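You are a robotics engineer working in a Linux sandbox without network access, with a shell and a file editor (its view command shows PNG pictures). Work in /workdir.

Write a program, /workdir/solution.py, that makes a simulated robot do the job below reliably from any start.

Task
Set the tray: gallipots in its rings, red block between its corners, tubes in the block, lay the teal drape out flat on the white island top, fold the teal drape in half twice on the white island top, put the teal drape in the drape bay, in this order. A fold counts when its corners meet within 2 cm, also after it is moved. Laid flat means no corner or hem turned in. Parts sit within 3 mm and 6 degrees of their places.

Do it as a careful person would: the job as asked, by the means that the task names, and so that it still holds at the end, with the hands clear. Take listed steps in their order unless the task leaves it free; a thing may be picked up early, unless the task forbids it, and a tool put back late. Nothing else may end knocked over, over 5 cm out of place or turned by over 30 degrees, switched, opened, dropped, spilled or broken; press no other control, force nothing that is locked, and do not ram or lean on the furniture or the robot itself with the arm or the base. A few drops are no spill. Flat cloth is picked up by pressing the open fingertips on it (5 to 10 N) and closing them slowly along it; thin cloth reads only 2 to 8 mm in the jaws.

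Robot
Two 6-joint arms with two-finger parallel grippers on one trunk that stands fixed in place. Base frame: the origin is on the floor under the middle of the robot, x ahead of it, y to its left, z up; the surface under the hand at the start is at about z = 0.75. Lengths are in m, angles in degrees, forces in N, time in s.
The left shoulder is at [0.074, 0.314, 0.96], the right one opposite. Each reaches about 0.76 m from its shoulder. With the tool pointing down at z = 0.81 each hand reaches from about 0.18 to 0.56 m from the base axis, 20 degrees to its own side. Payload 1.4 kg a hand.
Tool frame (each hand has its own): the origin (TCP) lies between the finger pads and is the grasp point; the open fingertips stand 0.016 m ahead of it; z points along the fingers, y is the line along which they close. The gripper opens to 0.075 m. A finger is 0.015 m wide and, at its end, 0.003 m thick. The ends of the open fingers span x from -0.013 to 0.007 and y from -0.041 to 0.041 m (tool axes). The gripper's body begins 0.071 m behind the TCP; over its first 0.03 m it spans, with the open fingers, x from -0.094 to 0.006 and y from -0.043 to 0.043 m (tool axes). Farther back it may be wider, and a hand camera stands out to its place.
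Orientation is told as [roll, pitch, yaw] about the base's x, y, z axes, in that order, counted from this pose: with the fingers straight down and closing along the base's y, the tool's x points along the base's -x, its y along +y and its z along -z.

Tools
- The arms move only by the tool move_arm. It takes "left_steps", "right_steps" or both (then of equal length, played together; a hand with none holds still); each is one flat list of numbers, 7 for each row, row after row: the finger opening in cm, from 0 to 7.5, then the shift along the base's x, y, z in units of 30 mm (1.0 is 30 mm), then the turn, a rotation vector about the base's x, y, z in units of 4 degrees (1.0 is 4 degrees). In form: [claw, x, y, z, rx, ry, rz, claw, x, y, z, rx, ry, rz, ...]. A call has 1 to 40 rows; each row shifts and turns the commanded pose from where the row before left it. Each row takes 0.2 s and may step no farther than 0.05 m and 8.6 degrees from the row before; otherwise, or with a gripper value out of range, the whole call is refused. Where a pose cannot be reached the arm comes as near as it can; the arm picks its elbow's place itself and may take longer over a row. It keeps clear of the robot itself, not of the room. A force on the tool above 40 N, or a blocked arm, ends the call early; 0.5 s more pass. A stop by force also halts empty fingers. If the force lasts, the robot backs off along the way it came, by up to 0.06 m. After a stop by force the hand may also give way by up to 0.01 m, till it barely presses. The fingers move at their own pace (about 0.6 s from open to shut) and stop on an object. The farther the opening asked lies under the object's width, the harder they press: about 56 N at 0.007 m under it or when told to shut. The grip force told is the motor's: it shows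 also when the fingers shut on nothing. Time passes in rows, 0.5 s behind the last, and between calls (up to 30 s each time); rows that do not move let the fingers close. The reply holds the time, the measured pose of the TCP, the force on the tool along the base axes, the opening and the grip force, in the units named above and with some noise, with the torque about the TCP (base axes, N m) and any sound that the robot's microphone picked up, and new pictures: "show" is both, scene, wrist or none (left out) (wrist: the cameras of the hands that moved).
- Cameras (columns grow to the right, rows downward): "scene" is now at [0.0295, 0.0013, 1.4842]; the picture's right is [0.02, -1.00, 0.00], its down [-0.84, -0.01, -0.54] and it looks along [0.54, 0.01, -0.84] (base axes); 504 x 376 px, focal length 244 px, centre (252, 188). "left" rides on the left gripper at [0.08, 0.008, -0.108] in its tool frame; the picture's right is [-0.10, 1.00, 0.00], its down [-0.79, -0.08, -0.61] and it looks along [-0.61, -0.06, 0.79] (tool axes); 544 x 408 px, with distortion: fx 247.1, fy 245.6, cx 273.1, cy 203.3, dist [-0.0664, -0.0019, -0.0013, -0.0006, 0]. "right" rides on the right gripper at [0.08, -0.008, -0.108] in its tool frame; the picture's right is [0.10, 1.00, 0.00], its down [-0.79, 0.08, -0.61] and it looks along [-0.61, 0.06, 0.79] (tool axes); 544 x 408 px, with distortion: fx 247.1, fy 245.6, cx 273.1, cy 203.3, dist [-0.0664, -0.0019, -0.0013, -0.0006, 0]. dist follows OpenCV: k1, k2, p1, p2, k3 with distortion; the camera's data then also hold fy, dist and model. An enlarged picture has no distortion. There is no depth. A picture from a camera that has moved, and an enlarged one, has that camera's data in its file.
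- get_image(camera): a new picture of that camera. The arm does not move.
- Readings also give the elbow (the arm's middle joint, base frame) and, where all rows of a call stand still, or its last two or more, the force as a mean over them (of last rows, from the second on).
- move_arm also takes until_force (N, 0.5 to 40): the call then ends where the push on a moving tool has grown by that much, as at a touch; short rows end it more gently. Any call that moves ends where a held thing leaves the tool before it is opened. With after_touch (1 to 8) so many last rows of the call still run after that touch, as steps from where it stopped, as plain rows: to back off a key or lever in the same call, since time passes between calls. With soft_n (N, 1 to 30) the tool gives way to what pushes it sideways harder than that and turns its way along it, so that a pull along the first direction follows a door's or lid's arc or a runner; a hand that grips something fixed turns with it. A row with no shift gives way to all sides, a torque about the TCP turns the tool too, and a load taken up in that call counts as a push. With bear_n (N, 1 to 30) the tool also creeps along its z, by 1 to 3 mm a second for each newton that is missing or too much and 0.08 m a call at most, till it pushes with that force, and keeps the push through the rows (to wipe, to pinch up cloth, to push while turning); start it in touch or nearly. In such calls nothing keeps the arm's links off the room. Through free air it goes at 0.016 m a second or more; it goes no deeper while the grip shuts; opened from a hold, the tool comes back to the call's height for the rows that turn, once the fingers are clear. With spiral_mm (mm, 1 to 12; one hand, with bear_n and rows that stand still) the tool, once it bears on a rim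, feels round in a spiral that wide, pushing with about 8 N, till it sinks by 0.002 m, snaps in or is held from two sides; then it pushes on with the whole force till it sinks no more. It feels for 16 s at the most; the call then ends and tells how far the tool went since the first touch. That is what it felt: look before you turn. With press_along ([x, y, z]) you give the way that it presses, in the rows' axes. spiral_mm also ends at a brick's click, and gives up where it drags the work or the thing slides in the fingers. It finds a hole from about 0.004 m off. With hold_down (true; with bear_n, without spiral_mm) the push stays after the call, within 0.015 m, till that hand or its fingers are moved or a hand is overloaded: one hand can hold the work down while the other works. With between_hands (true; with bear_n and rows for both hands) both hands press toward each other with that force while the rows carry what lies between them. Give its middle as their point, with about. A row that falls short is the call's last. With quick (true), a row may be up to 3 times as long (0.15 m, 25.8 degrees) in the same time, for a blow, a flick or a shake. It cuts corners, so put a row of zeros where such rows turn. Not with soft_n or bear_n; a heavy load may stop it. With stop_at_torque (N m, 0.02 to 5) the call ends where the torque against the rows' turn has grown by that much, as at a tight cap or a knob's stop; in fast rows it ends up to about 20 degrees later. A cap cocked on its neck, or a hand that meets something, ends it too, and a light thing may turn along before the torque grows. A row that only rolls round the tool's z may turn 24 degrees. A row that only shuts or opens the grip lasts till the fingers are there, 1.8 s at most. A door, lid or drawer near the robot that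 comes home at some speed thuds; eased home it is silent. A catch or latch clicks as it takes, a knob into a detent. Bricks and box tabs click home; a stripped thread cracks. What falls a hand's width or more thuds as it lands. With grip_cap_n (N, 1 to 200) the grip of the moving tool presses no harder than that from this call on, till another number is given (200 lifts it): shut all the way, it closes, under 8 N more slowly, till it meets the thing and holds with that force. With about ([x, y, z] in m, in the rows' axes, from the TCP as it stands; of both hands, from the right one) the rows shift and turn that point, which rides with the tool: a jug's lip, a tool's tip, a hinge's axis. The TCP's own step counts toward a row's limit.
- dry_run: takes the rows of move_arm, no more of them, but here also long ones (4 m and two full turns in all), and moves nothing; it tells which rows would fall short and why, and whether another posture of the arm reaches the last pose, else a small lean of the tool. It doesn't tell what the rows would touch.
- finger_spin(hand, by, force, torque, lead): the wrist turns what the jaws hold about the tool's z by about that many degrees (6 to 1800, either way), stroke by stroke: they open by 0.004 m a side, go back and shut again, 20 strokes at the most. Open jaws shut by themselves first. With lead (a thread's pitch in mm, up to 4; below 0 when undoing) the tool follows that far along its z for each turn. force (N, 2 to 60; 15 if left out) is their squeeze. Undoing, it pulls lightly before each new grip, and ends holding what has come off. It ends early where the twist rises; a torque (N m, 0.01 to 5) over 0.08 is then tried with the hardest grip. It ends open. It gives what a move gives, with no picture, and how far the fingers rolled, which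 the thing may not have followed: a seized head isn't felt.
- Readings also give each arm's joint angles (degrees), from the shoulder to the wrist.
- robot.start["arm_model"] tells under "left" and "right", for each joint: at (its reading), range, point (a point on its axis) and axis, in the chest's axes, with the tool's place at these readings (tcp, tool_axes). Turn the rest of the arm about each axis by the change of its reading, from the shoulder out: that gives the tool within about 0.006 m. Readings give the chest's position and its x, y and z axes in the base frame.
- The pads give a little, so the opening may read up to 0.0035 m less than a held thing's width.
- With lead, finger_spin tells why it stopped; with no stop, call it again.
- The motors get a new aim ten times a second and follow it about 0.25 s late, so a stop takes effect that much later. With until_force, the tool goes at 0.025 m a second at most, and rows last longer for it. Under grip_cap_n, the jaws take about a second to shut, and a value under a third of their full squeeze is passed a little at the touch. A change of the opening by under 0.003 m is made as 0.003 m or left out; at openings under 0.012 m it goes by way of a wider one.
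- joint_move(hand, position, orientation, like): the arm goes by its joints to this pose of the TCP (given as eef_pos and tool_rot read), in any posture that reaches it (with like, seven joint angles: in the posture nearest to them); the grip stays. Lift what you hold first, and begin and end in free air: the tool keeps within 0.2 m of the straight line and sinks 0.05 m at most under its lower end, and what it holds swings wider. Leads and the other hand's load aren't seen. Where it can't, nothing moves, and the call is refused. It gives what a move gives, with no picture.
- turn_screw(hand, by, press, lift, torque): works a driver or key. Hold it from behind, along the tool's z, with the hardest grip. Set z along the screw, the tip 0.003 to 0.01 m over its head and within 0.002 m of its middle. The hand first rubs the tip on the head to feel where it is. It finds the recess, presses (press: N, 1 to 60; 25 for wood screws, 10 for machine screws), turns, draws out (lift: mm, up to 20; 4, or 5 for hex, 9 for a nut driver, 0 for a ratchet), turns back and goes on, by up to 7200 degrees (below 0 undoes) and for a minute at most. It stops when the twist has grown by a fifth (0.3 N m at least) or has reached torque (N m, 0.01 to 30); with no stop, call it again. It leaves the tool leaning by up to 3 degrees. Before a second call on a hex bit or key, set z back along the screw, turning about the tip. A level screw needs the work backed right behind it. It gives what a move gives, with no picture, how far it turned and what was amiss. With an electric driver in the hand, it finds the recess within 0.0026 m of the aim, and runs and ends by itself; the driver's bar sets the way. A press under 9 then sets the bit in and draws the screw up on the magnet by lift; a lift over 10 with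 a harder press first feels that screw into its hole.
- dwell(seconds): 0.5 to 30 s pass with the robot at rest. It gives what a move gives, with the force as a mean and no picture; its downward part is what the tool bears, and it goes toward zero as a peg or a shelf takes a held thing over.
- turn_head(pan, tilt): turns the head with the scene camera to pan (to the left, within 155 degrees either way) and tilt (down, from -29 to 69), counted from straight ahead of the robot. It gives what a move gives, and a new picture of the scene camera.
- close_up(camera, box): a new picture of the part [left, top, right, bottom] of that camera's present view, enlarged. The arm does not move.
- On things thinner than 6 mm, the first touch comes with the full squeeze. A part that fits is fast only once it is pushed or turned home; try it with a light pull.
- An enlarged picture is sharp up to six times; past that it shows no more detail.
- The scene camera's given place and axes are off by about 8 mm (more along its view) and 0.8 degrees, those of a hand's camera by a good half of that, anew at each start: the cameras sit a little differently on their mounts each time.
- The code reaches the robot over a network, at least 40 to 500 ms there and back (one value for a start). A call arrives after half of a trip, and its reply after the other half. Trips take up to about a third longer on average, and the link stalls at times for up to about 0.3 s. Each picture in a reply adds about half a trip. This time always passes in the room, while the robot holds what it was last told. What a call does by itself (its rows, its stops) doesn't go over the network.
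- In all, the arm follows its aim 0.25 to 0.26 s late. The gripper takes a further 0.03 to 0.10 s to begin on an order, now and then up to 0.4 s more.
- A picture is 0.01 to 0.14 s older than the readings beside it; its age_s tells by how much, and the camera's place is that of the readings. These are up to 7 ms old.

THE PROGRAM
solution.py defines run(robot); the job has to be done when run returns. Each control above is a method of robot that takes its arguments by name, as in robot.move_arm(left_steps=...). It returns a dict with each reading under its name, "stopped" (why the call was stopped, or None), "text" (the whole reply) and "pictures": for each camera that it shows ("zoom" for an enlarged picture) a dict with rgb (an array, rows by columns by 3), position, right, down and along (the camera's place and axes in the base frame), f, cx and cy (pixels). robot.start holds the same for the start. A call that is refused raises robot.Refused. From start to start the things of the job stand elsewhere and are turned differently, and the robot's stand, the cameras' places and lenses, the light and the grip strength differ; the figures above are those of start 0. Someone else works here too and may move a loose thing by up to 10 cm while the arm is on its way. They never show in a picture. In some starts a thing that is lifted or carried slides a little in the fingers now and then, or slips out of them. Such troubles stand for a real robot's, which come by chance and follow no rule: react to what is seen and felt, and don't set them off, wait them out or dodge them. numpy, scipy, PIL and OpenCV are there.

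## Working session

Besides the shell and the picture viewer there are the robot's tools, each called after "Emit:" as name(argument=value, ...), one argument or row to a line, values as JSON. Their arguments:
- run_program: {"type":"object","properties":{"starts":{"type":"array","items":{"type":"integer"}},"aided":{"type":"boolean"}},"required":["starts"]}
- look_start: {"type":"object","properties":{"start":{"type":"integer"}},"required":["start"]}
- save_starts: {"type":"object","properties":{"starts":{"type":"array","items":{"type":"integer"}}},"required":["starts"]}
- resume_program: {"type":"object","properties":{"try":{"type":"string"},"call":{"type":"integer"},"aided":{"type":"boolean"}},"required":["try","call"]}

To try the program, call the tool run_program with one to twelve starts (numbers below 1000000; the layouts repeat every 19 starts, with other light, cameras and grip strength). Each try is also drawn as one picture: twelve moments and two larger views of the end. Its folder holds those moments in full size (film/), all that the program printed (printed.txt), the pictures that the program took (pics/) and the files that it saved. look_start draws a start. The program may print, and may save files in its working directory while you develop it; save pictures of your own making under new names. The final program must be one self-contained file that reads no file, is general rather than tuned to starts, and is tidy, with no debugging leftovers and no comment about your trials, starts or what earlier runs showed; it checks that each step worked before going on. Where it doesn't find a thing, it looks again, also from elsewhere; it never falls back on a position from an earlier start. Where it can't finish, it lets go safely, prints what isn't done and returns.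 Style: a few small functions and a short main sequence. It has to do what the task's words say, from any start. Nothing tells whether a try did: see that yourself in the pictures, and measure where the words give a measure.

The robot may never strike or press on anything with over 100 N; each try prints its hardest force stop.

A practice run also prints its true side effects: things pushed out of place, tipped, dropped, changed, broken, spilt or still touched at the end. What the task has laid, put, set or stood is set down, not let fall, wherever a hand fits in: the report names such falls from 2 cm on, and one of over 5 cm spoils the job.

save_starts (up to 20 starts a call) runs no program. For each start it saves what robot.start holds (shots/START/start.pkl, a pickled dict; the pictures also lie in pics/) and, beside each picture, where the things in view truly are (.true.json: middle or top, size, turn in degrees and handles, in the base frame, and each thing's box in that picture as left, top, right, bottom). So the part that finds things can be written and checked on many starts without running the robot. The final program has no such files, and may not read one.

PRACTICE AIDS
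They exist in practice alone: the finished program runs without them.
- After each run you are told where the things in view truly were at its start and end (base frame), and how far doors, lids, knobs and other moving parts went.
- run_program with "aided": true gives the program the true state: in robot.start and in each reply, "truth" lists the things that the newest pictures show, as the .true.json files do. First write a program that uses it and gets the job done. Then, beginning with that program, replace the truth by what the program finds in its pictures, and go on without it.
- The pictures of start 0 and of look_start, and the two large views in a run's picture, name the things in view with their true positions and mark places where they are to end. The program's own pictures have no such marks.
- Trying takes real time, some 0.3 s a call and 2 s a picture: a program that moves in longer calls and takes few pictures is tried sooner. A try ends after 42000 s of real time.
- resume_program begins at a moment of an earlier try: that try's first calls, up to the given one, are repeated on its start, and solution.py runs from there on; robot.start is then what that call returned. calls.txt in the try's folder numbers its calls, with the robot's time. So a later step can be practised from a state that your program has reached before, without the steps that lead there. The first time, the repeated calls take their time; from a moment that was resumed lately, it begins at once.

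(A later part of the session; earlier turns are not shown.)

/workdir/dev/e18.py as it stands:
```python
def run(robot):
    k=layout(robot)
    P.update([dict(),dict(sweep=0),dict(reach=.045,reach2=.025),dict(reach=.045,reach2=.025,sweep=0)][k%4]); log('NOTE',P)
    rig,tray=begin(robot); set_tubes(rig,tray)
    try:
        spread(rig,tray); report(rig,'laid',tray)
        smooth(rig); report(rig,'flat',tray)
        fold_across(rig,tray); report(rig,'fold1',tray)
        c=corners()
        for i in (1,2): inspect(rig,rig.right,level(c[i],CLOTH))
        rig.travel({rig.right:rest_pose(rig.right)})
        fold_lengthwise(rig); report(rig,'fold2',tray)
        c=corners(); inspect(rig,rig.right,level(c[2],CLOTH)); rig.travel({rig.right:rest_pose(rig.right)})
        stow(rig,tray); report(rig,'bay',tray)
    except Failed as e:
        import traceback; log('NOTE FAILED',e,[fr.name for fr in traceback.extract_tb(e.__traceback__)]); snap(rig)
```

Emit:
run_program(
  starts=[0,1,2,3,4,9,14,11],
  aided=true,
)

```text
start 0: the program ran to its end; ended at 315 s after 171 calls; force stops 0; side effects: none; picture: runs/042_start0/film.png
truly, at the start (base frame, m): steel gallipot middle [0.287, 0.375, 0.765], turned -32.0 degrees; steel gallipot middle [0.36, 0.375, 0.765], turned -90.0 degrees; red tube block middle [0.425, 0.362, 0.764], turned -100.0 degrees; flushing tube middle [0.519, 0.37, 0.794], turned -107.0 degrees; flushing tube middle [0.561, 0.357, 0.794], turned -107.0 degrees; teal drape middle [0.434, -0.245, 0.756], its own corners [[0.354, -0.088, 0.751], [0.28, -0.433, 0.751], [0.496, -0.38, 0.751], [0.569, -0.05, 0.751]], 48% lying open; white island top top [0.475, -0.165, 0.75], turned -90.0 degrees; drape bay top [0.486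, 0.18, 0.754], turned -90.0 degrees; transfer tray middle [0.428, 0.18, 0.76], turned -90.0 degrees; island labels drawer middle [0.36, 0.115, 0.617], slid to 0.0 (shut 0.0, open 0.361); white tube stand middle [0.54, 0.363, 0.763], turned -107.0 degrees
truly, at the end (base frame, m): steel gallipot middle [0.287, 0.375, 0.765], turned -32.0 degrees; steel gallipot middle [0.36, 0.375, 0.765], turned -90.0 degrees; red tube block middle [0.425, 0.362, 0.764], turned -100.0 degrees; flushing tube middle [0.519, 0.37, 0.794], turned -107.0 degrees; flushing tube middle [0.561, 0.357, 0.794], turned -107.0 degrees; teal drape middle [0.466, -0.171, 0.755], its own corners [[0.562, -0.267, 0.763], [0.52, -0.238, 0.763], [0.548, -0.269, 0.751], [0.55, -0.266, 0.752]], 27% lying open; white island top top [0.475, -0.165, 0.75], turned -90.0 degrees; transfer tray middle [0.428, 0.18, 0.76], turned -90.0 degrees; island labels drawer middle [0.36, 0.115, 0.617], slid to 0.0 (shut 0.0, open 0.361); island fourth cable flap middle [0.808, -0.013, 0.742], turned to -0.0 degrees (shut 0.0, open 95.0); island denuding drawer middle [0.36, -0.495, 0.617], slid to 0.0 (shut 0.0, open 0.361); yellow carry incubator lid middle [0.329, -0.905, 0.913], turned to -0.0 degrees (shut 0.0, open 95.0); yellow carry incubator middle [0.34, -0.905, 0.838], turned 90.0 degrees
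truly, parts that move: island labels drawer slides from 0 (shut) to 361 (open) mm: 0 at the start, 0 to 0 on the way, 0 at the end; island denuding drawer slides from 0 (shut) to 361 (open) mm: 0 at the start, 0 to 0 on the way, 0 at the end; yellow carry incubator lid turns from 0 (shut) to 95 (open) degrees: -0 at the start, -0 to -0 on the way, -0 at the end; island tissue drawer slides from 0 (shut) to 361 (open) mm: 0 at the start, 0 to 0 on the way, 0 at the end; yellow carry incubator power switch turns from -11 (shut) to 11 (open) degrees: -11 at the start, -11 to -11 on the way, -11 at the end; island fourth cable flap turns from 0 (shut) to 95 (open) degrees: -0 at the start, -0 to -0 on the way, -0 at the end; island blocks drawer slides from 0 (shut) to 361 (open) mm: 0 at the start, 0 to 0 on the way, 0 at the end; island third cable flap turns from 0 (shut) to 95 (open) degrees: -0 at the start, -0 to -0 on the way, -0 at the end

start 1: the program ran to its end; ended at 377 s after 180 calls; force stops 0; side effects: none; picture: runs/042_start1/film.png
truly, at the start (base frame, m): steel gallipot middle [0.282, 0.377, 0.765], turned 84.0 degrees; steel gallipot middle [0.344, 0.351, 0.765], turned -84.0 degrees; red tube block middle [0.429, 0.376, 0.764], turned -93.0 degrees; flushing tube middle [0.496, 0.386, 0.794], turned -88.0 degrees; flushing tube middle [0.54, 0.387, 0.794], turned -88.0 degrees; teal drape middle [0.413, -0.225, 0.756], its own corners [[0.325, -0.072, 0.751], [0.269, -0.42, 0.751], [0.482, -0.356, 0.751], [0.538, -0.023, 0.752]], 47% lying open; white island top top [0.475, -0.165, 0.75], turned -90.0 degrees; drape bay top [0.486, 0.18, 0.754], turned -90.0 degrees; transfer tray middle [0.428, 0.18, 0.76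], turned -90.0 degrees; white tube stand middle [0.518, 0.387, 0.763], turned -88.0 degrees; island labels drawer middle [0.36, 0.115, 0.617], slid to 0.0 (shut 0.0, open 0.361)
truly, at the end (base frame, m): steel gallipot middle [0.282, 0.377, 0.765], turned 84.0 degrees; red tube block middle [0.429, 0.376, 0.764], turned -93.0 degrees; flushing tube middle [0.496, 0.386, 0.794], turned -88.0 degrees; flushing tube middle [0.54, 0.387, 0.794], turned -88.0 degrees; teal drape middle [0.463, -0.153, 0.757], its own corners [[0.513, -0.241, 0.794], [0.459, -0.119, 0.755], [0.525, -0.252, 0.751], [0.525, -0.252, 0.755]], 24% lying open; white island top top [0.475, -0.165, 0.75], turned -90.0 degrees; transfer tray middle [0.428, 0.18, 0.76], turned -90.0 degrees; island labels drawer middle [0.36, 0.115, 0.617], slid to 0.0 (shut 0.0, open 0.361); island fourth cable flap middle [0.808, -0.013, 0.742], turned to -0.0 degrees (shut 0.0, open 95.0); island denuding drawer middle [0.36, -0.495, 0.617], slid to 0.0 (shut 0.0, open 0.361); yellow carry incubator lid middle [0.329, -0.905, 0.913], turned to -0.0 degrees (shut 0.0, open 95.0); yellow carry incubator middle [0.34, -0.905, 0.838], turned 90.0 degrees
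truly, parts that move: island labels drawer slides from 0 (shut) to 361 (open) mm: 0 at the start, 0 to 0 on the way, 0 at the end; island denuding drawer slides from 0 (shut) to 361 (open) mm: 0 at the start, 0 to 0 on the way, 0 at the end; yellow carry incubator lid turns from 0 (shut) to 95 (open) degrees: -0 at the start, -0 to -0 on the way, -0 at the end; island tissue drawer slides from 0 (shut) to 361 (open) mm: 0 at the start, 0 to 0 on the way, 0 at the end; island blocks drawer slides from 0 (shut) to 361 (open) mm: 0 at the start, 0 to 0 on the way, 0 at the end; yellow carry incubator power switch turns from -11 (shut) to 11 (open) degrees: -11 at the start, -11 to -11 on the way, -11 at the end; island fourth cable flap turns from 0 (shut) to 95 (open) degrees: -0 at the start, -0 to -0 on the way, -0 at the end; island third cable flap turns from 0 (shut) to 95 (open) degrees: -0 at the start, -0 to -0 on the way, -0 at the end

start 2: the program ran to its end; ended at 320 s after 179 calls; force stops 0; side effects: none; picture: runs/042_start2/film.png
truly, at the start (base frame, m): steel gallipot middle [0.286, 0.352, 0.765], turned -104.0 degrees; steel gallipot middle [0.37, 0.327, 0.765], turned -84.0 degrees; red tube block middle [0.484, 0.326, 0.764], turned -111.0 degrees; flushing tube middle [0.573, 0.314, 0.794], turned -62.0 degrees; flushing tube middle [0.612, 0.335, 0.794], turned -62.0 degrees; teal drape middle [0.353, -0.274, 0.756], its own corners [[0.236, -0.142, 0.751], [0.249, -0.494, 0.751], [0.446, -0.39, 0.751], [0.435, -0.053, 0.751]], 48% lying open; white island top top [0.475, -0.215, 0.75], turned -90.0 degrees; drape bay top [0.486, 0.13, 0.754], turned -90.0 degrees; transfer tray middle [0.428, 0.13, 0.76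], turned -90.0 degrees; island labels drawer middle [0.36, 0.065, 0.617], slid to 0.0 (shut 0.0, open 0.361); white tube stand middle [0.593, 0.324, 0.763], turned -62.0 degrees
truly, at the end (base frame, m): teal drape middle [0.469, -0.143, 0.759], its own corners [[0.532, -0.213, 0.754], [0.531, -0.244, 0.771], [0.537, -0.24, 0.751], [0.525, -0.241, 0.752]], 26% lying open; white island top top [0.475, -0.215, 0.75], turned -90.0 degrees; drape bay top [0.486, 0.13, 0.754], turned -90.0 degrees; transfer tray middle [0.428, 0.13, 0.76], turned -90.0 degrees; island labels drawer middle [0.36, 0.065, 0.617], slid to 0.0 (shut 0.0, open 0.361); island fourth cable flap middle [0.808, -0.062, 0.742], turned to -0.0 degrees (shut 0.0, open 95.0); island denuding drawer middle [0.36, -0.545, 0.617], slid to 0.0 (shut 0.0, open 0.361)
truly, parts that move: island labels drawer slides from 0 (shut) to 361 (open) mm: 0 at the start, 0 to 0 on the way, 0 at the end; island denuding drawer slides from 0 (shut) to 361 (open) mm: 0 at the start, 0 to 0 on the way, 0 at the end; yellow carry incubator lid turns from 0 (shut) to 95 (open) degrees: -0 at the start, -0 to -0 on the way, -0 at the end; island tissue drawer slides from 0 (shut) to 361 (open) mm: 0 at the start, 0 to 0 on the way, 0 at the end; island blocks drawer slides from 0 (shut) to 361 (open) mm: 0 at the start, 0 to 0 on the way, 0 at the end; island fourth cable flap turns from 0 (shut) to 95 (open) degrees: -0 at the start, -0 to -0 on the way, -0 at the end; island third cable flap turns from 0 (shut) to 95 (open) degrees: -0 at the start, -0 to -0 on the way, -0 at the end

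start 3: the program crashed; ended at 53 s after 24 calls; force stops 0; side effects: none; picture: runs/042_start3/film.png
truly, at the start (base frame, m): steel gallipot middle [0.314, 0.423, 0.765], turned 122.0 degrees; steel gallipot middle [0.399, 0.449, 0.765], turned -63.0 degrees; red tube block middle [0.531, 0.421, 0.764], turned -99.0 degrees; flushing tube middle [0.629, 0.447, 0.794], turned -86.0 degrees; flushing tube middle [0.673, 0.45, 0.794], turned -86.0 degrees; teal drape middle [0.429, -0.178, 0.756], its own corners [[0.363, -0.015, 0.751], [0.259, -0.352, 0.751], [0.479, -0.318, 0.751], [0.58, 0.004, 0.751]], 47% lying open; white island top top [0.525, -0.115, 0.75], turned -90.0 degrees; drape bay top [0.536, 0.23, 0.754], turned -90.0 degrees; transfer tray middle [0.478, 0.23, 0.76], turned -90.0 degrees; island labels drawer middle [0.41, 0.165, 0.617], slid to 0.0 (shut 0.0, open 0.361)
truly, at the end (base frame, m): steel gallipot middle [0.314, 0.423, 0.765], turned 122.0 degrees; steel gallipot middle [0.399, 0.449, 0.765], turned -63.0 degrees; red tube block middle [0.531, 0.421, 0.764], turned -99.0 degrees; flushing tube middle [0.629, 0.447, 0.794], turned -86.0 degrees; flushing tube middle [0.673, 0.45, 0.794], turned -86.0 degrees; teal drape middle [0.429, -0.178, 0.756], its own corners [[0.363, -0.015, 0.751], [0.259, -0.352, 0.751], [0.479, -0.318, 0.751], [0.58, 0.004, 0.751]], 47% lying open; drape bay top [0.536, 0.23, 0.754], turned -90.0 degrees; transfer tray middle [0.478, 0.23, 0.76], turned -90.0 degrees; island labels drawer middle [0.41, 0.165, 0.617], slid to 0.0 (shut 0.0, open 0.361)
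truly, parts that move: island labels drawer slides from 0 (shut) to 361 (open) mm: 0 at the start, 0 to 0 on the way, 0 at the end; yellow carry incubator lid turns from 0 (shut) to 95 (open) degrees: -0 at the start, -0 to -0 on the way, -0 at the end; island denuding drawer slides from 0 (shut) to 361 (open) mm: 0 at the start, 0 to 0 on the way, 0 at the end; island tissue drawer slides from 0 (shut) to 361 (open) mm: 0 at the start, 0 to 0 on the way, 0 at the end
Traceback (most recent call last):
  File "solution.py", line 1187, in run
    rig,tray=begin(robot); set_tubes(rig,tray)
             ~~~~~^^^^^^^
  File "solution.py", line 1141, in begin
    rig=Rig(robot); tray=get_bearings(rig)
                         ~~~~~~~~~~~~^^^^^
  File "solution.py", line 687, in get_bearings
    raise Failed(f"the {arm.side} hand's camera did not find the tray's marks")
<run_path>.Failed: the right hand's camera did not find the tray's marks

start 4: the program ran to its end; ended at 289 s after 171 calls; force stops 0; side effects: none; picture: runs/042_start4/film.png
truly, at the start (base frame, m): steel gallipot middle [0.306, 0.308, 0.765], turned -158.0 degrees; steel gallipot middle [0.438, 0.328, 0.765], turned -105.0 degrees; red tube block middle [0.497, 0.331, 0.764], turned -91.0 degrees; flushing tube middle [0.553, 0.345, 0.794], turned -90.0 degrees; flushing tube middle [0.597, 0.345, 0.794], turned -90.0 degrees; teal drape middle [0.443, -0.259, 0.756], its own corners [[0.305, -0.148, 0.751], [0.378, -0.493, 0.751], [0.554, -0.357, 0.751], [0.486, -0.026, 0.751]], 47% lying open; white island top top [0.525, -0.215, 0.75], turned -90.0 degrees; drape bay top [0.536, 0.13, 0.754], turned -90.0 degrees; transfer tray middle [0.478, 0.13, 0.76], turned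 -90.0 degrees; island labels drawer middle [0.41, 0.065, 0.617], slid to 0.0 (shut 0.0, open 0.361); white tube stand middle [0.575, 0.345, 0.763], turned -90.0 degrees
truly, at the end (base frame, m): steel gallipot middle [0.306, 0.308, 0.765], turned -158.0 degrees; steel gallipot middle [0.438, 0.328, 0.765], turned -105.0 degrees; red tube block middle [0.497, 0.331, 0.764], turned -91.0 degrees; flushing tube middle [0.553, 0.345, 0.794], turned -90.0 degrees; flushing tube middle [0.597, 0.345, 0.794], turned -90.0 degrees; teal drape middle [0.535, 0.115, 0.763], its own corners [[0.632, 0.035, 0.763], [0.605, 0.03, 0.767], [0.606, 0.01, 0.755], [0.601, 0.034, 0.76]], 26% lying open; white island top top [0.525, -0.215, 0.75], turned -90.0 degrees; drape bay top [0.536, 0.13, 0.754], turned -90.0 degrees; island denuding drawer middle [0.41, -0.545, 0.617], slid to 0.0 (shut 0.0, open 0.361)
truly, parts that move: island labels drawer slides from 0 (shut) to 361 (open) mm: 0 at the start, 0 to 0 on the way, 0 at the end; island denuding drawer slides from 0 (shut) to 361 (open) mm: 0 at the start, 0 to 0 on the way, 0 at the end; island tissue drawer slides from 0 (shut) to 361 (open) mm: 0 at the start, 0 to 0 on the way, 0 at the end; island blocks drawer slides from 0 (shut) to 361 (open) mm: 0 at the start, 0 to 0 on the way, 0 at the end; island fourth cable flap turns from 0 (shut) to 95 (open) degrees: -0 at the start, -0 to -0 on the way, -0 at the end; island third cable flap turns from 0 (shut) to 95 (open) degrees: -0 at the start, -0 to -0 on the way, -0 at the end

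start 9: the program ran to its end; ended at 292 s after 167 calls; force stops 0; side effects: none; picture: runs/042_start9/film.png
truly, at the start (base frame, m): steel gallipot middle [0.295, 0.306, 0.765], turned -78.0 degrees; steel gallipot middle [0.361, 0.283, 0.765], turned -91.0 degrees; red tube block middle [0.435, 0.279, 0.764], turned -99.0 degrees; flushing tube middle [0.529, 0.255, 0.794], turned -75.0 degrees; flushing tube middle [0.571, 0.266, 0.794], turned -75.0 degrees; teal drape middle [0.462, -0.344, 0.756], its own corners [[0.314, -0.248, 0.751], [0.423, -0.584, 0.751], [0.583, -0.43, 0.751], [0.482, -0.108, 0.751]], 48% lying open; white island top top [0.475, -0.265, 0.75], turned -90.0 degrees; drape bay top [0.486, 0.08, 0.754], turned -90.0 degrees; transfer tray middle [0.428, 0.08, 0.76], turned -90.0 degrees; island labels drawer middle [0.36, 0.015, 0.617], slid to 0.0 (shut 0.0, open 0.361); white tube stand middle [0.55, 0.261, 0.763], turned -75.0 degrees
truly, at the end (base frame, m): teal drape middle [0.429, -0.19, 0.755], its own corners [[0.542, -0.265, 0.753], [0.491, -0.244, 0.769], [0.536, -0.253, 0.751], [0.536, -0.254, 0.759]], 28% lying open; white island top top [0.475, -0.265, 0.75], turned -90.0 degrees; drape bay top [0.486, 0.08, 0.754], turned -90.0 degrees; transfer tray middle [0.428, 0.08, 0.76], turned -90.0 degrees; island labels drawer middle [0.36, 0.015, 0.617], slid to 0.0 (shut 0.0, open 0.361); white tube stand middle [0.55, 0.261, 0.763], turned -75.0 degrees; island denuding drawer middle [0.36, -0.595, 0.617], slid to 0.0 (shut 0.0, open 0.361); island fourth cable flap middle [0.808, -0.112, 0.742], turned to -0.0 degrees (shut 0.0, open 95.0)
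truly, parts that move: island labels drawer slides from 0 (shut) to 361 (open) mm: 0 at the start, 0 to 0 on the way, 0 at the end; island denuding drawer slides from 0 (shut) to 361 (open) mm: 0 at the start, 0 to 0 on the way, 0 at the end; island tissue drawer slides from 0 (shut) to 361 (open) mm: 0 at the start, 0 to 0 on the way, 0 at the end; island third cable flap turns from 0 (shut) to 95 (open) degrees: -0 at the start, -0 to -0 on the way, -0 at the end; island blocks drawer slides from 0 (shut) to 361 (open) mm: 0 at the start, 0 to 0 on the way, 0 at the end; island fourth cable flap turns from 0 (shut) to 95 (open) degrees: -0 at the start, -0 to -0 on the way, -0 at the end

start 14: the program ran to its end; ended at 112 s after 48 calls; force stops 0; side effects: et drape is still touched; picture: runs/042_start14/film.png
truly, at the start (base frame, m): steel gallipot middle [0.297, 0.261, 0.765], turned -72.0 degrees; steel gallipot middle [0.381, 0.255, 0.765], turned 105.0 degrees; red tube block middle [0.491, 0.275, 0.764], turned -83.0 degrees; flushing tube middle [0.564, 0.294, 0.794], turned -93.0 degrees; flushing tube middle [0.608, 0.292, 0.794], turned -93.0 degrees; teal drape middle [0.379, -0.332, 0.756], its own corners [[0.26, -0.202, 0.751], [0.279, -0.554, 0.751], [0.473, -0.445, 0.751], [0.458, -0.109, 0.751]], 47% lying open; white island top top [0.475, -0.265, 0.75], turned -90.0 degrees; drape bay top [0.486, 0.08, 0.754], turned -90.0 degrees; transfer tray middle [0.428, 0.08, 0.76], turned -90.0 degrees; island labels drawer middle [0.36, 0.015, 0.617], slid to 0.0 (shut 0.0, open 0.361); white tube stand middle [0.586, 0.293, 0.763], turned -93.0 degrees
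truly, at the end (base frame, m): red tube block middle [0.491, 0.275, 0.764], turned -83.0 degrees; flushing tube middle [0.564, 0.294, 0.794], turned -93.0 degrees; flushing tube middle [0.608, 0.292, 0.794], turned -93.0 degrees; teal drape middle [0.409, -0.486, 0.934], its own corners [[0.471, -0.488, 0.911], [0.406, -0.545, 1.17], [0.37, -0.574, 0.795], [0.352, -0.543, 0.751]], 15% lying open; white island top top [0.475, -0.265, 0.75], turned -90.0 degrees; drape bay top [0.486, 0.08, 0.754], turned -90.0 degrees
truly, parts that move: island labels drawer slides from 0 (shut) to 361 (open) mm: 0 at the start, 0 to 0 on the way, 0 at the end; island denuding drawer slides from 0 (shut) to 361 (open) mm: 0 at the start, 0 to 0 on the way, 0 at the end; island blocks drawer slides from 0 (shut) to 361 (open) mm: 0 at the start, 0 to 0 on the way, 0 at the end

start 11: the program ran to its end; ended at 145 s after 72 calls; force stops 0; side effects: none; picture: runs/042_start11/film.png
truly, at the start (base frame, m): steel gallipot middle [0.26, 0.421, 0.765], turned 161.0 degrees; steel gallipot middle [0.35, 0.411, 0.765], turned -94.0 degrees; red tube block middle [0.465, 0.419, 0.764], turned 109.0 degrees; flushing tube middle [0.581, 0.422, 0.794], turned -111.0 degrees; flushing tube middle [0.623, 0.407, 0.794], turned -111.0 degrees; teal drape middle [0.469, -0.171, 0.756], its own corners [[0.376, -0.021, 0.751], [0.332, -0.371, 0.751], [0.543, -0.3, 0.751], [0.587, 0.035, 0.751]], 47% lying open; white island top top [0.475, -0.115, 0.75], turned -90.0 degrees; drape bay top [0.486, 0.23, 0.754], turned -90.0 degrees; transfer tray middle [0.428, 0.23, 0.76], turned -90.0 degrees; white tube stand middle [0.602, 0.414, 0.763], turned -111.0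 degrees; island labels drawer middle [0.36, 0.165, 0.617], slid to 0.0 (shut 0.0, open 0.361)
truly, at the end (base frame, m): steel gallipot middle [0.26, 0.421, 0.765], turned 161.0 degrees; steel gallipot middle [0.35, 0.411, 0.765], turned -94.0 degrees; red tube block middle [0.465, 0.419, 0.764], turned 109.0 degrees; flushing tube middle [0.581, 0.422, 0.794], turned -111.0 degrees; flushing tube middle [0.623, 0.407, 0.794], turned -111.0 degrees; teal drape middle [0.538, -0.163, 0.763], its own corners [[0.283, -0.112, 0.751], [0.544, -0.151, 0.751], [0.674, -0.253, 0.751], [0.639, -0.109, 0.752]], 30% lying open; white island top top [0.475, -0.115, 0.75], turned -90.0 degrees; drape bay top [0.486, 0.23, 0.754], turned -90.0 degrees; island fourth cable flap middle [0.808, 0.037, 0.742], turned to -0.0 degrees (shut 0.0, open 95.0); island third cable flap middle [0.832, -0.488, 0.742], turned to -0.0 degrees (shut 0.0, open 95.0); transfer tray middle [0.428, 0.23, 0.76], turned -90.0 degrees
truly, parts that move: island labels drawer slides from 0 (shut) to 361 (open) mm: 0 at the start, 0 to 0 on the way, 0 at the end; island denuding drawer slides from 0 (shut) to 361 (open) mm: 0 at the start, 0 to 0 on the way, 0 at the end; yellow carry incubator lid turns from 0 (shut) to 95 (open) degrees: -0 at the start, -0 to -0 on the way, -0 at the end; yellow carry incubator latch turns from 0 (shut) to 90 (open) degrees: 0 at the start, 0 to 0 on the way, 0 at the end; island tissue drawer slides from 0 (shut) to 361 (open) mm: 0 at the start, 0 to 0 on the way, 0 at the end; island fourth cable flap turns from 0 (shut) to 95 (open) degrees: -0 at the start, -0 to -0 on the way, -0 at the end; island blocks drawer slides from 0 (shut) to 361 (open) mm: 0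 at the start, 0 to 0 on the way, 0 at the end; island third cable flap turns from 0 (shut) to 95 (open) degrees: -0 at the start, -0 to -0 on the way, -0 at the end
```

```bash
cd /workdir; ls; wc -l dev/p*.py dev/d0.py dev/e18.py; cat tmp/g.sh; cat b.sh; cat r.sh
```

```text
__pycache__
b.sh
dev
pics
r.sh
runs
shots
solution.py
start0
tmp
  441 dev/p1_base.py
  249 dev/p2_calib.py
   88 dev/p4_drape_sight.py
  293 dev/p5_drape.py
   46 dev/d0.py
   16 dev/e18.py
 1133 total
#!/bin/bash
# g.sh RUN [pattern to drop]
cd /workdir; for d in runs/$1*; do echo "== ${d#runs/}"; grep -E "^(DRAPE|NOTE)|reach,|stopped|left the" $d/log.txt | grep -v -E "NOTE probe|${2:-zzzz}" | sed -E "s/ \| .* (stopped in|left hand out|right hand out)/ \1/; s/\{'top_z': ([0-9.]*), 'lies_open': /\1 /; s/NOTE //; s/array|np.float64//g; s/approached as far as the arm can: //; s/; the commanded pose.*//; s/[][(),}]/ /g; s/ +/ /g; s/0\.([0-9])/.\1/g" | uniq | cut -c1-170; done
#!/bin/bash
# development build: parts + debug hooks + experiment
cd /workdir; cat dev/p[0-9]_*.py dev/dbg.py "$@" > solution.py; python3 -m py_compile solution.py && date
#!/bin/bash
# resume build: r.sh RUN DUMPNAME files...
cd /workdir; python3 - "$1" "$2" <<'PY'
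import sys,base64,pickle
b=open(f'runs/{sys.argv[1]}/{sys.argv[2]}.pkl','rb').read()
open('tmp/state.py','w').write(f'STATE={base64.b64encode(b)!r}\n'); print('resume at call',pickle.loads(b)['n'])
PY
shift; shift; ./b.sh tmp/state.py "$@"
```

```bash
cd /workdir; cat dev/p1_base.py
```

```text
"""Sets the transfer tray, then spreads the teal drape, folds it twice and lays it in its bay."""
import cv2
import numpy as np
from scipy.optimize import least_squares
from scipy.spatial.transform import Rotation

TOP = 0.75                     # height of the island top
FLOOR = TOP + 0.004            # height of the tray's floor
UP = np.array([0.0, 0.0, 1.0])
FINGERS_DOWN = np.diag([-1.0, 1.0, -1.0])
OPEN = 0.075


class Failed(Exception):
    """A step did not work, and trying again has not helped."""


class Slipped(Failed):
    """A thing has left its place or the fingers; the step can begin again."""


# ---------------------------------------------------------------- geometry

def turn(vector):
    return cv2.Rodrigues(np.asarray(vector, float))[0]


def turn_between(a, b):
    return Rotation.from_matrix(b[:3, :3] @ a[:3, :3].T).as_rotvec()


def frame(origin, axes=np.eye(3)):
    pose = np.eye(4)
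    pose[:3, :3], pose[:3, 3] = axes, origin
    return pose


def shifted(pose, shift, spin=(0, 0, 0)):
    """The pose moved, and turned about its own origin, in base axes."""
    return frame(pose[:3, 3] + shift, turn(spin) @ pose[:3, :3])


def gap(a, b):
    return np.r_[b[:3, 3] - a[:3, 3], turn_between(a, b)]


def placed(pose, points):
    return np.asarray(points, float) @ pose[:3, :3].T + pose[:3, 3]


def level(xy, z):
    return np.array([xy[0], xy[1], z])


def unit(vector):
    return vector / np.linalg.norm(vector, axis=-1, keepdims=True)


def heading(vector):
    return np.degrees(np.arctan2(vector[1], vector[0]))


def toward(yaw):
    return np.array([np.cos(np.radians(yaw)), np.sin(np.radians(yaw)), 0.0])


def wrapped(angle, period=360):
    return (angle + period / 2) % period - period / 2


def hand_pose(point, yaw, lean=0.0):
    """Tool pose with a level closing line, the fingers leaning towards yaw."""
    return frame(point, turn(UP * np.radians(yaw)) @ turn([0, -np.radians(lean), 0]) @ FINGERS_DOWN)


class View:
    """A picture with its camera: `told` is the camera's pose as read, `pose` the corrected one."""

    def __init__(self, picture, correct):
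        axes = np.stack([picture["right"], picture["down"], picture["along"]], axis=1)
        self.told = frame(picture["position"], Rotation.from_matrix(axes).as_matrix())
        self.correct = correct
        self.refresh()
        self.lens = np.array([[picture["f"], 0, picture["cx"] - 0.5],
                              [0, picture.get("fy", picture["f"]), picture["cy"] - 0.5], [0, 0, 1]])
        self.dist = np.array(picture.get("dist", np.zeros(5)), float)
        self.rgb = balanced(picture["rgb"])
        self.size = np.array(self.rgb.shape[1::-1])

    def refresh(self):
        self.pose = self.correct(self.told)

    @property
    def origin(self):
        return self.pose[:3, 3]

    def project(self, points):
        local = placed(np.linalg.inv(self.pose), points)
        flat = local[..., :2] / np.maximum(local[..., 2:], 1e-3)
        x, y = np.moveaxis(np.clip(flat, -1.6, 1.6), -1, 0)
        k1, k2, p1, p2, k3 = self.dist
        r2 = x * x + y * y
        k = 1 + r2 * (k1 + r2 * (k2 + r2 * k3))
        bent = [x * k + 2 * p1 * x * y + p2 * (r2 + 2 * x * x), y * k + 2 * p2 * x * y + p1 * (r2 + 2 * y * y)]
        return np.stack(bent, axis=-1) * self.lens.diagonal()[:2] + self.lens[:2, 2]

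    def local_rays(self, pixels):
        pixels = np.asarray(pixels, float).reshape(-1, 1, 2)
        if not len(pixels):
            return np.zeros((0, 3))
        flat = cv2.undistortPointsIter(pixels, self.lens, self.dist, None, None, (3, 20, 1e-6))[:, 0]
        return np.c_[flat, np.ones(len(flat))]

    def rays(self, pixels):
        return self.local_rays(pixels) @ self.pose[:3, :3].T

    def on_level(self, pixels, z):
        return meet_level(self.origin, self.rays(pixels), z)

    def shows(self, pixels, margin=3):
        return np.all((pixels > margin) & (pixels < self.size - 1 - margin), axis=-1)

    def sample(self, image, points):
        return sample(image, self.project(points))


def meet_level(origin, rays, z):
    return origin + rays * ((z - origin[2]) / np.minimum(rays[:, 2], -1e-6))[:, None]


def sample(image, pixels):
    """Image values at fractional pixels, which come as rows by columns by 2."""
    pixels = pixels.astype(np.float32)
    return cv2.remap(image, pixels[..., 0], pixels[..., 1], cv2.INTER_LINEAR, borderMode=cv2.BORDER_REPLICATE)


def balanced(rgb):
    """The picture without its colour cast, judged from the pixels that are nearly grey."""
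    some = rgb[::4, ::4].reshape(-1, 3).astype(np.float32)
    some = some[(some.max(1) < 250) & (some.min(1) > 0.55 * some.max(1)) & (some.min(1) > 50)]
    cast = np.median(some / some.mean(1, keepdims=True), axis=0) if len(some) > 50 else np.ones(3)
    return (rgb / cast).astype(np.float32)


# ---------------------------------------------------------------- arms

JOINTS = [0, 1, 3, 4, 5, 6]                                    # the third reading is no joint
FRICTION = np.radians([0.2, 0.55, 0.45, 0.45, 0.4, 0.35])      # how far a moving joint trails its aim
STIFFNESS = np.array([80.0, 80, 80, 20, 10, 10])               # N m / rad
SAG = 0.00015                                                  # m / N by which the arm bends unread
ELBOW_BENT = np.radians(27)
STAND = np.array([0.176, 0.44, 0.858])                          # the arms keep out of this box round the robot
HAND_BALLS = np.array([[0.08, 0, -0.108, 0.026], [0.03, 0, -0.14, 0.015],          # camera and its rod
                       [-0.044, 0.018, -0.112, 0.046], [-0.044, -0.018, -0.112, 0.046],
                       [-0.01, 0.042, -0.09, 0.018], [-0.01, -0.042, -0.09, 0.018], [-0.03, 0, -0.06, 0.035]])
LINK_RADII = (0.06, 0.045, 0.04, 0.04)
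NO_BALLS = np.zeros((0, 4))


class Arm:
    """Kinematics of one arm, with the errors of its joint readings and of its camera's mount."""

    def __init__(self, side, start):
        model, chest = start["arm_model"][side], np.array(start["chest position"])
        self.side = side
        self.zero = np.radians(model["at"])[JOINTS]
        self.limits = np.radians(model["range"])[JOINTS] + np.radians([4, -4])
        self.limits[2, 0] = ELBOW_BENT
        self.points = np.array(model["point"])[JOINTS] + chest
        self.axes = unit(np.array(model["axis"])[JOINTS])
        self.tool = frame(model["tcp"] + chest, Rotation.from_matrix(np.transpose(model["tool_axes"])).as_matrix())
        self.offsets, self.mount = np.zeros(6), np.zeros(6)
        self.lead = np.array([-FRICTION, FRICTION])   # aim minus angle, turning down and up
        self.way = np.zeros(6)
        self.obstacles = NO_BALLS
        self.read(start)
        self.aim, self.opening = self.angles, OPEN

    def read(self, reply):
        axes = Rotation.from_euler("xyz", reply[self.side + "_tool_rot"], degrees=True).as_matrix()
        told = frame(reply[self.side + "_eef_pos"], axes @ FINGERS_DOWN)
        self.angles = np.radians(reply[self.side + "_joint angles"])[JOINTS]
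        pose, jacobian = self.forward(self.angles)
        weight = np.array([1, 1, 1, 0.1, 0.1, 0.1])
        self.angles = self.angles + damped_solve(jacobian * weight[:, None], gap(pose, told) * weight, 0.05)
        self.told = told
        self.width = reply[self.side + "_width"]
        self.force = np.array(reply[self.side + "_contact_force"])

    def chain(self, angles):
        """The joints' points and axes, and the tool's pose, at these joint angles."""
        chain, points, axes = np.eye(4), [], []
        for point, axis, angle in zip(self.points, self.axes, angles - self.zero):
            points.append(placed(chain, point))
            axes.append(chain[:3, :3] @ axis)
            spin = turn(axis * angle)
            chain = chain @ frame(point - spin @ point, spin)
        return np.array(points), np.array(axes), chain @ self.tool

    def forward(self, angles):
        """Tool pose and Jacobian at these joint angles."""
        points, axes, pose = self.chain(angles)
        return pose, np.vstack([np.cross(axes, pose[:3, 3] - points).T, axes.T])

    def hull(self, angles):
        """Balls, as x, y, z and radius, that cover the hand and then the arm."""
        points, _, pose = self.chain(angles)
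        links = [np.c_[np.linspace(a, b, 7), np.full(7, radius)]
                 for a, b, radius in zip(points[1:], points[2:], LINK_RADII)]
        return np.vstack([np.c_[placed(pose, HAND_BALLS[:, :3]), HAND_BALLS[:, 3]], *links])

    def solve(self, pose, angles=None):
        """Joint readings that put the tool at this true pose, and whether they reach it."""
        if angles is None:
            swing = np.radians(self.bearing(pose[:3, 3])) * self.axes[0, 2]
            angles = np.r_[swing, np.radians([25, 95, 50, 90, 0])]
        weight, miss = np.array([1, 1, 1, 0.2, 0.2, 0.2]), 0
        for _ in range(30):
            now, jacobian = self.forward(angles + self.offsets)
            error = gap(now, pose) * weight
            if np.linalg.norm(error) < 5e-5 or abs(miss - np.linalg.norm(error)) < 0.01 * miss:
                break
            miss = np.linalg.norm(error)
            step = damped_solve(jacobian * weight[:, None], error, 0.01)
            angles = np.clip(angles + step * min(1, 0.4 / np.abs(step).max()), *self.limits.T)
        return angles, np.linalg.norm(error) < 1e-3

    def strain(self, pose, other=NO_BALLS, force=0):
        """How awkward a pose is: infinite where it is out of reach or the hand has no room."""
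        angles, found = self.solve(pose)
        if not found or np.any(np.abs(angles[:, None] - self.limits) < 0.05) or self.room(angles, force) < 0:
            return np.inf
        crowding = max(0, 0.045 - ball_gap(self.hull(angles + self.offsets), other))
        return max(0, 50 - np.degrees(angles[2])) + 1500 * crowding

    def reaches(self, *poses):
        return all(self.strain(pose) < np.inf for pose in poses)

    def room(self, angles, force=0):
        """The hand's distance from the robot's stand, from the island and from what stands on it."""
        aim = angles + self.yielding(angles, -UP * force) if force else angles
        told, true = self.hull(aim)[:len(HAND_BALLS)], self.hull(angles + self.offsets)
        stand = (np.abs(told[:, :3]) - told[:, 3:] - STAND).max(1).min()
        return min(stand, (true[:, 2] - true[:, 3]).min() - TOP - 0.006, ball_gap(true, self.obstacles))

    def yielding(self, angles, push):
        """How far the joints' aims have to lie beyond their angles for the tool to push so."""
        return self.forward(angles)[1][:3].T @ push / STIFFNESS

    def bearing(self, point):
        return heading(point - self.points[0])

    def true_tool(self, angles, told, offsets):
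        return self.forward(angles + offsets)[0] @ np.linalg.inv(self.forward(angles)[0]) @ told

    @property
    def pose(self):
        return self.true_tool(self.angles, self.told, self.offsets)

    @property
    def point(self):
        return self.pose[:3, 3]

    def correct_by(self, shift):
        """Takes it that the tool truly lies shifted by so much from where it was thought to be."""
        self.offsets = self.offsets + damped_solve(self.forward(self.angles)[1], np.r_[shift, 0, 0, 0], 0.02)

    def camera_correction(self):
        """A function from the camera's told pose to its true one, for the present posture."""
        angles, told = self.angles, self.told

        def correct(camera, errors=None):
            errors = np.r_[self.offsets, self.mount] if errors is None else errors
            on_tool = shifted(np.linalg.inv(told) @ camera, errors[6:9], errors[9:])
            return self.true_tool(angles, told, errors[:6]) @ on_tool
        return correct

    def aims(self, poses, push):
        """Joint aims that follow the poses, leading friction and pushing with the given force."""
        angles, aims = self.angles, []
        for pose in poses:
            before, angles = angles, self.solve(pose, angles)[0]
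            if np.linalg.norm(self.forward(angles + self.offsets)[0][:3, 3] - pose[:3, 3]) > 0.01:
                raise Failed(f"a place is out of the {self.side} arm's reach")
            self.way = np.clip(self.way + (angles - before) / np.radians(0.06), -1, 1)
            lead = (self.lead[0] * (1 - self.way) + self.lead[1] * (1 + self.way)) / 2
            aims.append(angles + lead + self.yielding(angles, push))
        self.goal = angles
        return aims

    def learn_lead(self):
        self.aim = self.angles + np.clip(self.aim - self.angles, -0.035, 0.035)
        short = np.clip(self.goal - self.angles, -0.01, 0.01) * 0.6
        self.lead += np.outer([1, 0], short * (self.way < -0.5)) + np.outer([0, 1], short * (self.way > 0.5))
        self.lead = np.clip(self.lead, np.array([-3 * FRICTION, -FRICTION]), np.array([FRICTION, 3 * FRICTION]))

    def row(self, aim, opening):
        step = gap(self.forward(self.aim)[0], self.forward(aim)[0])
        self.aim = aim
        return [opening * 100, *(step[:3] / 0.03), *(np.degrees(step[3:]) / 4)]


def ball_gap(some, others):
    gaps = np.linalg.norm(some[:, None, :3] - others[:, :3], axis=2) - some[:, 3:] - others[:, 3]
    return gaps.min(initial=1.0)


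def damped_solve(matrix, wanted, damping):
    return matrix.T @ np.linalg.solve(matrix @ matrix.T + damping ** 2 * np.eye(len(wanted)), wanted)


def steps_needed(a, b, shift, degrees):
    step = gap(a, b)
    return max(1, int(np.ceil(max(np.linalg.norm(step[:3]) / shift, np.degrees(np.linalg.norm(step[3:])) / degrees))))


class Rig:
    """The robot: moves its arms along true poses and takes pictures with corrected cameras."""

    def __init__(self, robot):
        self.robot = robot
        self.left, self.right = self.arms = [Arm(side, robot.start) for side in ("left", "right")]
        self.head_errors = np.zeros(6)
        self.scene = self.view(robot.start["pictures"]["scene"])

    def other(self, arm):
        return self.right if arm is self.left else self.left

    def hull_beside(self, arm):
        other = self.other(arm)
        return other.hull(other.angles + other.offsets)

    def view(self, picture, arm=None):
        return View(picture, arm.camera_correction() if arm else self.correct_head)

    def correct_head(self, camera, errors=None):
        errors = self.head_errors if errors is None else errors
        return camera @ frame(errors[:3], turn(errors[3:]))

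    def call(self, tool, **arguments):
        reply = getattr(self.robot, tool)(**arguments)
        for arm in self.arms:
            if arm.side + "_eef_pos" in reply:
                arm.read(reply)
        return reply

    def look(self, arm=None):
        """A whole picture from this arm's camera, or from the head's."""
        camera = arm.side if arm else "scene"
        view = self.view(self.call("get_image", camera=camera)["pictures"][camera], arm)
        if not arm:
            self.scene = view
        return view

    def zoom(self, points, arm=None):
        """A picture from this arm's camera, or from the head's, enlarged to hold these points."""
        whole = self.look(arm) if arm else self.scene
        pixels, size = whole.project(points), whole.size
        half = size / 2 * np.clip((np.ptp(pixels, axis=0) / size).max(), 1 / 6, 1)
        middle = np.clip((pixels.min(0) + pixels.max(0)) / 2, half, size - half)
        box = [int(round(edge)) for edge in (*(middle - half), *(middle + half))]
        return self.view(self.call("close_up", camera=arm.side if arm else "scene", box=box)["pictures"]["zoom"], arm)

    def play(self, aims, openings=None, **options):
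        """Sends the arms through joint aims; returns why they were stopped, or None."""
        if self.clearance(aims) < 0.008:
            raise Failed("the arms would get in each other's way")
        rows = {arm: [] for arm in aims}
        for index in range(len(next(iter(aims.values())))):
            ends = {arm: (arm.aim, aims[arm][index]) for arm in aims}
            parts = max(steps_needed(arm.forward(a)[0], arm.forward(b)[0], 0.047, 8) for arm, (a, b) in ends.items())
            for arm, (a, b) in ends.items():
                opening = openings[arm][index] if openings else arm.opening
                rows[arm] += [arm.row(a + (b - a) * (part + 1) / parts, opening) for part in range(parts)]
                arm.opening = opening
        for first in range(0, len(next(iter(rows.values()))), 40):
            steps = {arm.side + "_steps": np.ravel(rows[arm][first:first + 40]).tolist() for arm in aims}
            reply = self.call("move_arm", **steps, **options)
            halted = [arm for arm in aims if reply["stopped"] or f"{arm.side} hand out of reach" in reply["text"]]
            for arm in halted:
                arm.aim, arm.way = arm.angles, np.zeros(6)
            if halted:
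                return reply["stopped"] or "out of reach"
        return None

    def clearance(self, aims):
        """How near the arms come to each other on their way through these joint aims."""
        count = len(next(iter(aims.values())))
        hulls = [[arm.hull(angles + arm.offsets) for angles in aims.get(arm, [arm.angles] * count)] for arm in self.arms]
        return min(map(ball_gap, *hulls))

    def move(self, paths, speed=0.18, push=(0, 0, 0), learn=True, **options):
        """Takes each arm in straight lines through its poses, all in step."""
        last, poses = {arm: arm.pose for arm in paths}, {arm: [] for arm in paths}
        for index in range(len(next(iter(paths.values())))):
            count = max(steps_needed(last[arm], paths[arm][index], speed * 0.2, 7.5) for arm in paths)
            for arm in paths:
                step = gap(last[arm], paths[arm][index])
                poses[arm] += [shifted(last[arm], step[:3] * part, step[3:] * part)
                               for part in np.arange(1, count + 1) / count]
                last[arm] = paths[arm][index]
        stopped = self.play({arm: arm.aims(poses[arm], np.array(push)) for arm in paths}, **options)
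        if learn and not stopped and not np.any(push):
            for arm in paths:
                arm.learn_lead()
        return stopped

    def travel(self, goals, **options):
        """Swings each arm through the free air to its pose, round its own base and evenly in height."""
        if not all(arm.solve(pose)[1] for arm, pose in goals.items()):
            raise Failed("a place is out of reach")
        ends = {arm: (arm.angles, arm.solve(pose)[0]) for arm, pose in goals.items()}
        count = max(max(steps_needed(arm.pose, goals[arm], 0.033, 5.5), int(np.abs(b - a).max() / 0.11))
                    for arm, (a, b) in ends.items())
        paths = {arm: [arm.forward(angles + arm.offsets)[0] for angles in np.linspace(a, b, count + 1)[1:]]
                 for arm, (a, b) in ends.items()}
        for arm, path in paths.items():
            for pose, z in zip(path, np.linspace(arm.point[2], path[-1][2, 3], count + 1)[1:]):
                pose[2, 3] = z
        return self.move(paths, speed=0.23, **options)

    def settle(self, poses, within=0.001, tries=4):
        """Repeats a move until friction leaves the tools no farther off than that."""
        for _ in range(tries):
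            off = {arm: [pose] for arm, pose in poses.items() if np.linalg.norm(pose[:3, 3] - arm.point) > within}
            if not off or self.move(off):
                break

    def press(self, arm, pose, force):
        """Presses on a surface that is expected at this pose; returns how much lower it was felt."""
        self.move({arm: [shifted(pose, UP * 0.012)]}, speed=0.1)
        stages = [(0.009, 0), (0.006, 0), (0.003, 0), (0, 0), (0, 1 / 3), (0, 2 / 3), (0, 1)]
        self.play({arm: [arm.aims([shifted(pose, UP * z)], -UP * force * part)[0] for z, part in stages]})
        lower = pose[2, 3] - arm.point[2] - force * SAG
        arm.correct_by(UP * lower)
        return lower

    def grip(self, arms, opening, steps=1, **options):
        openings = {arm: np.linspace(arm.opening, opening, steps + 1)[1:] for arm in arms}
        return self.play({arm: [arm.aim] * steps for arm in arms}, openings, **options)
```

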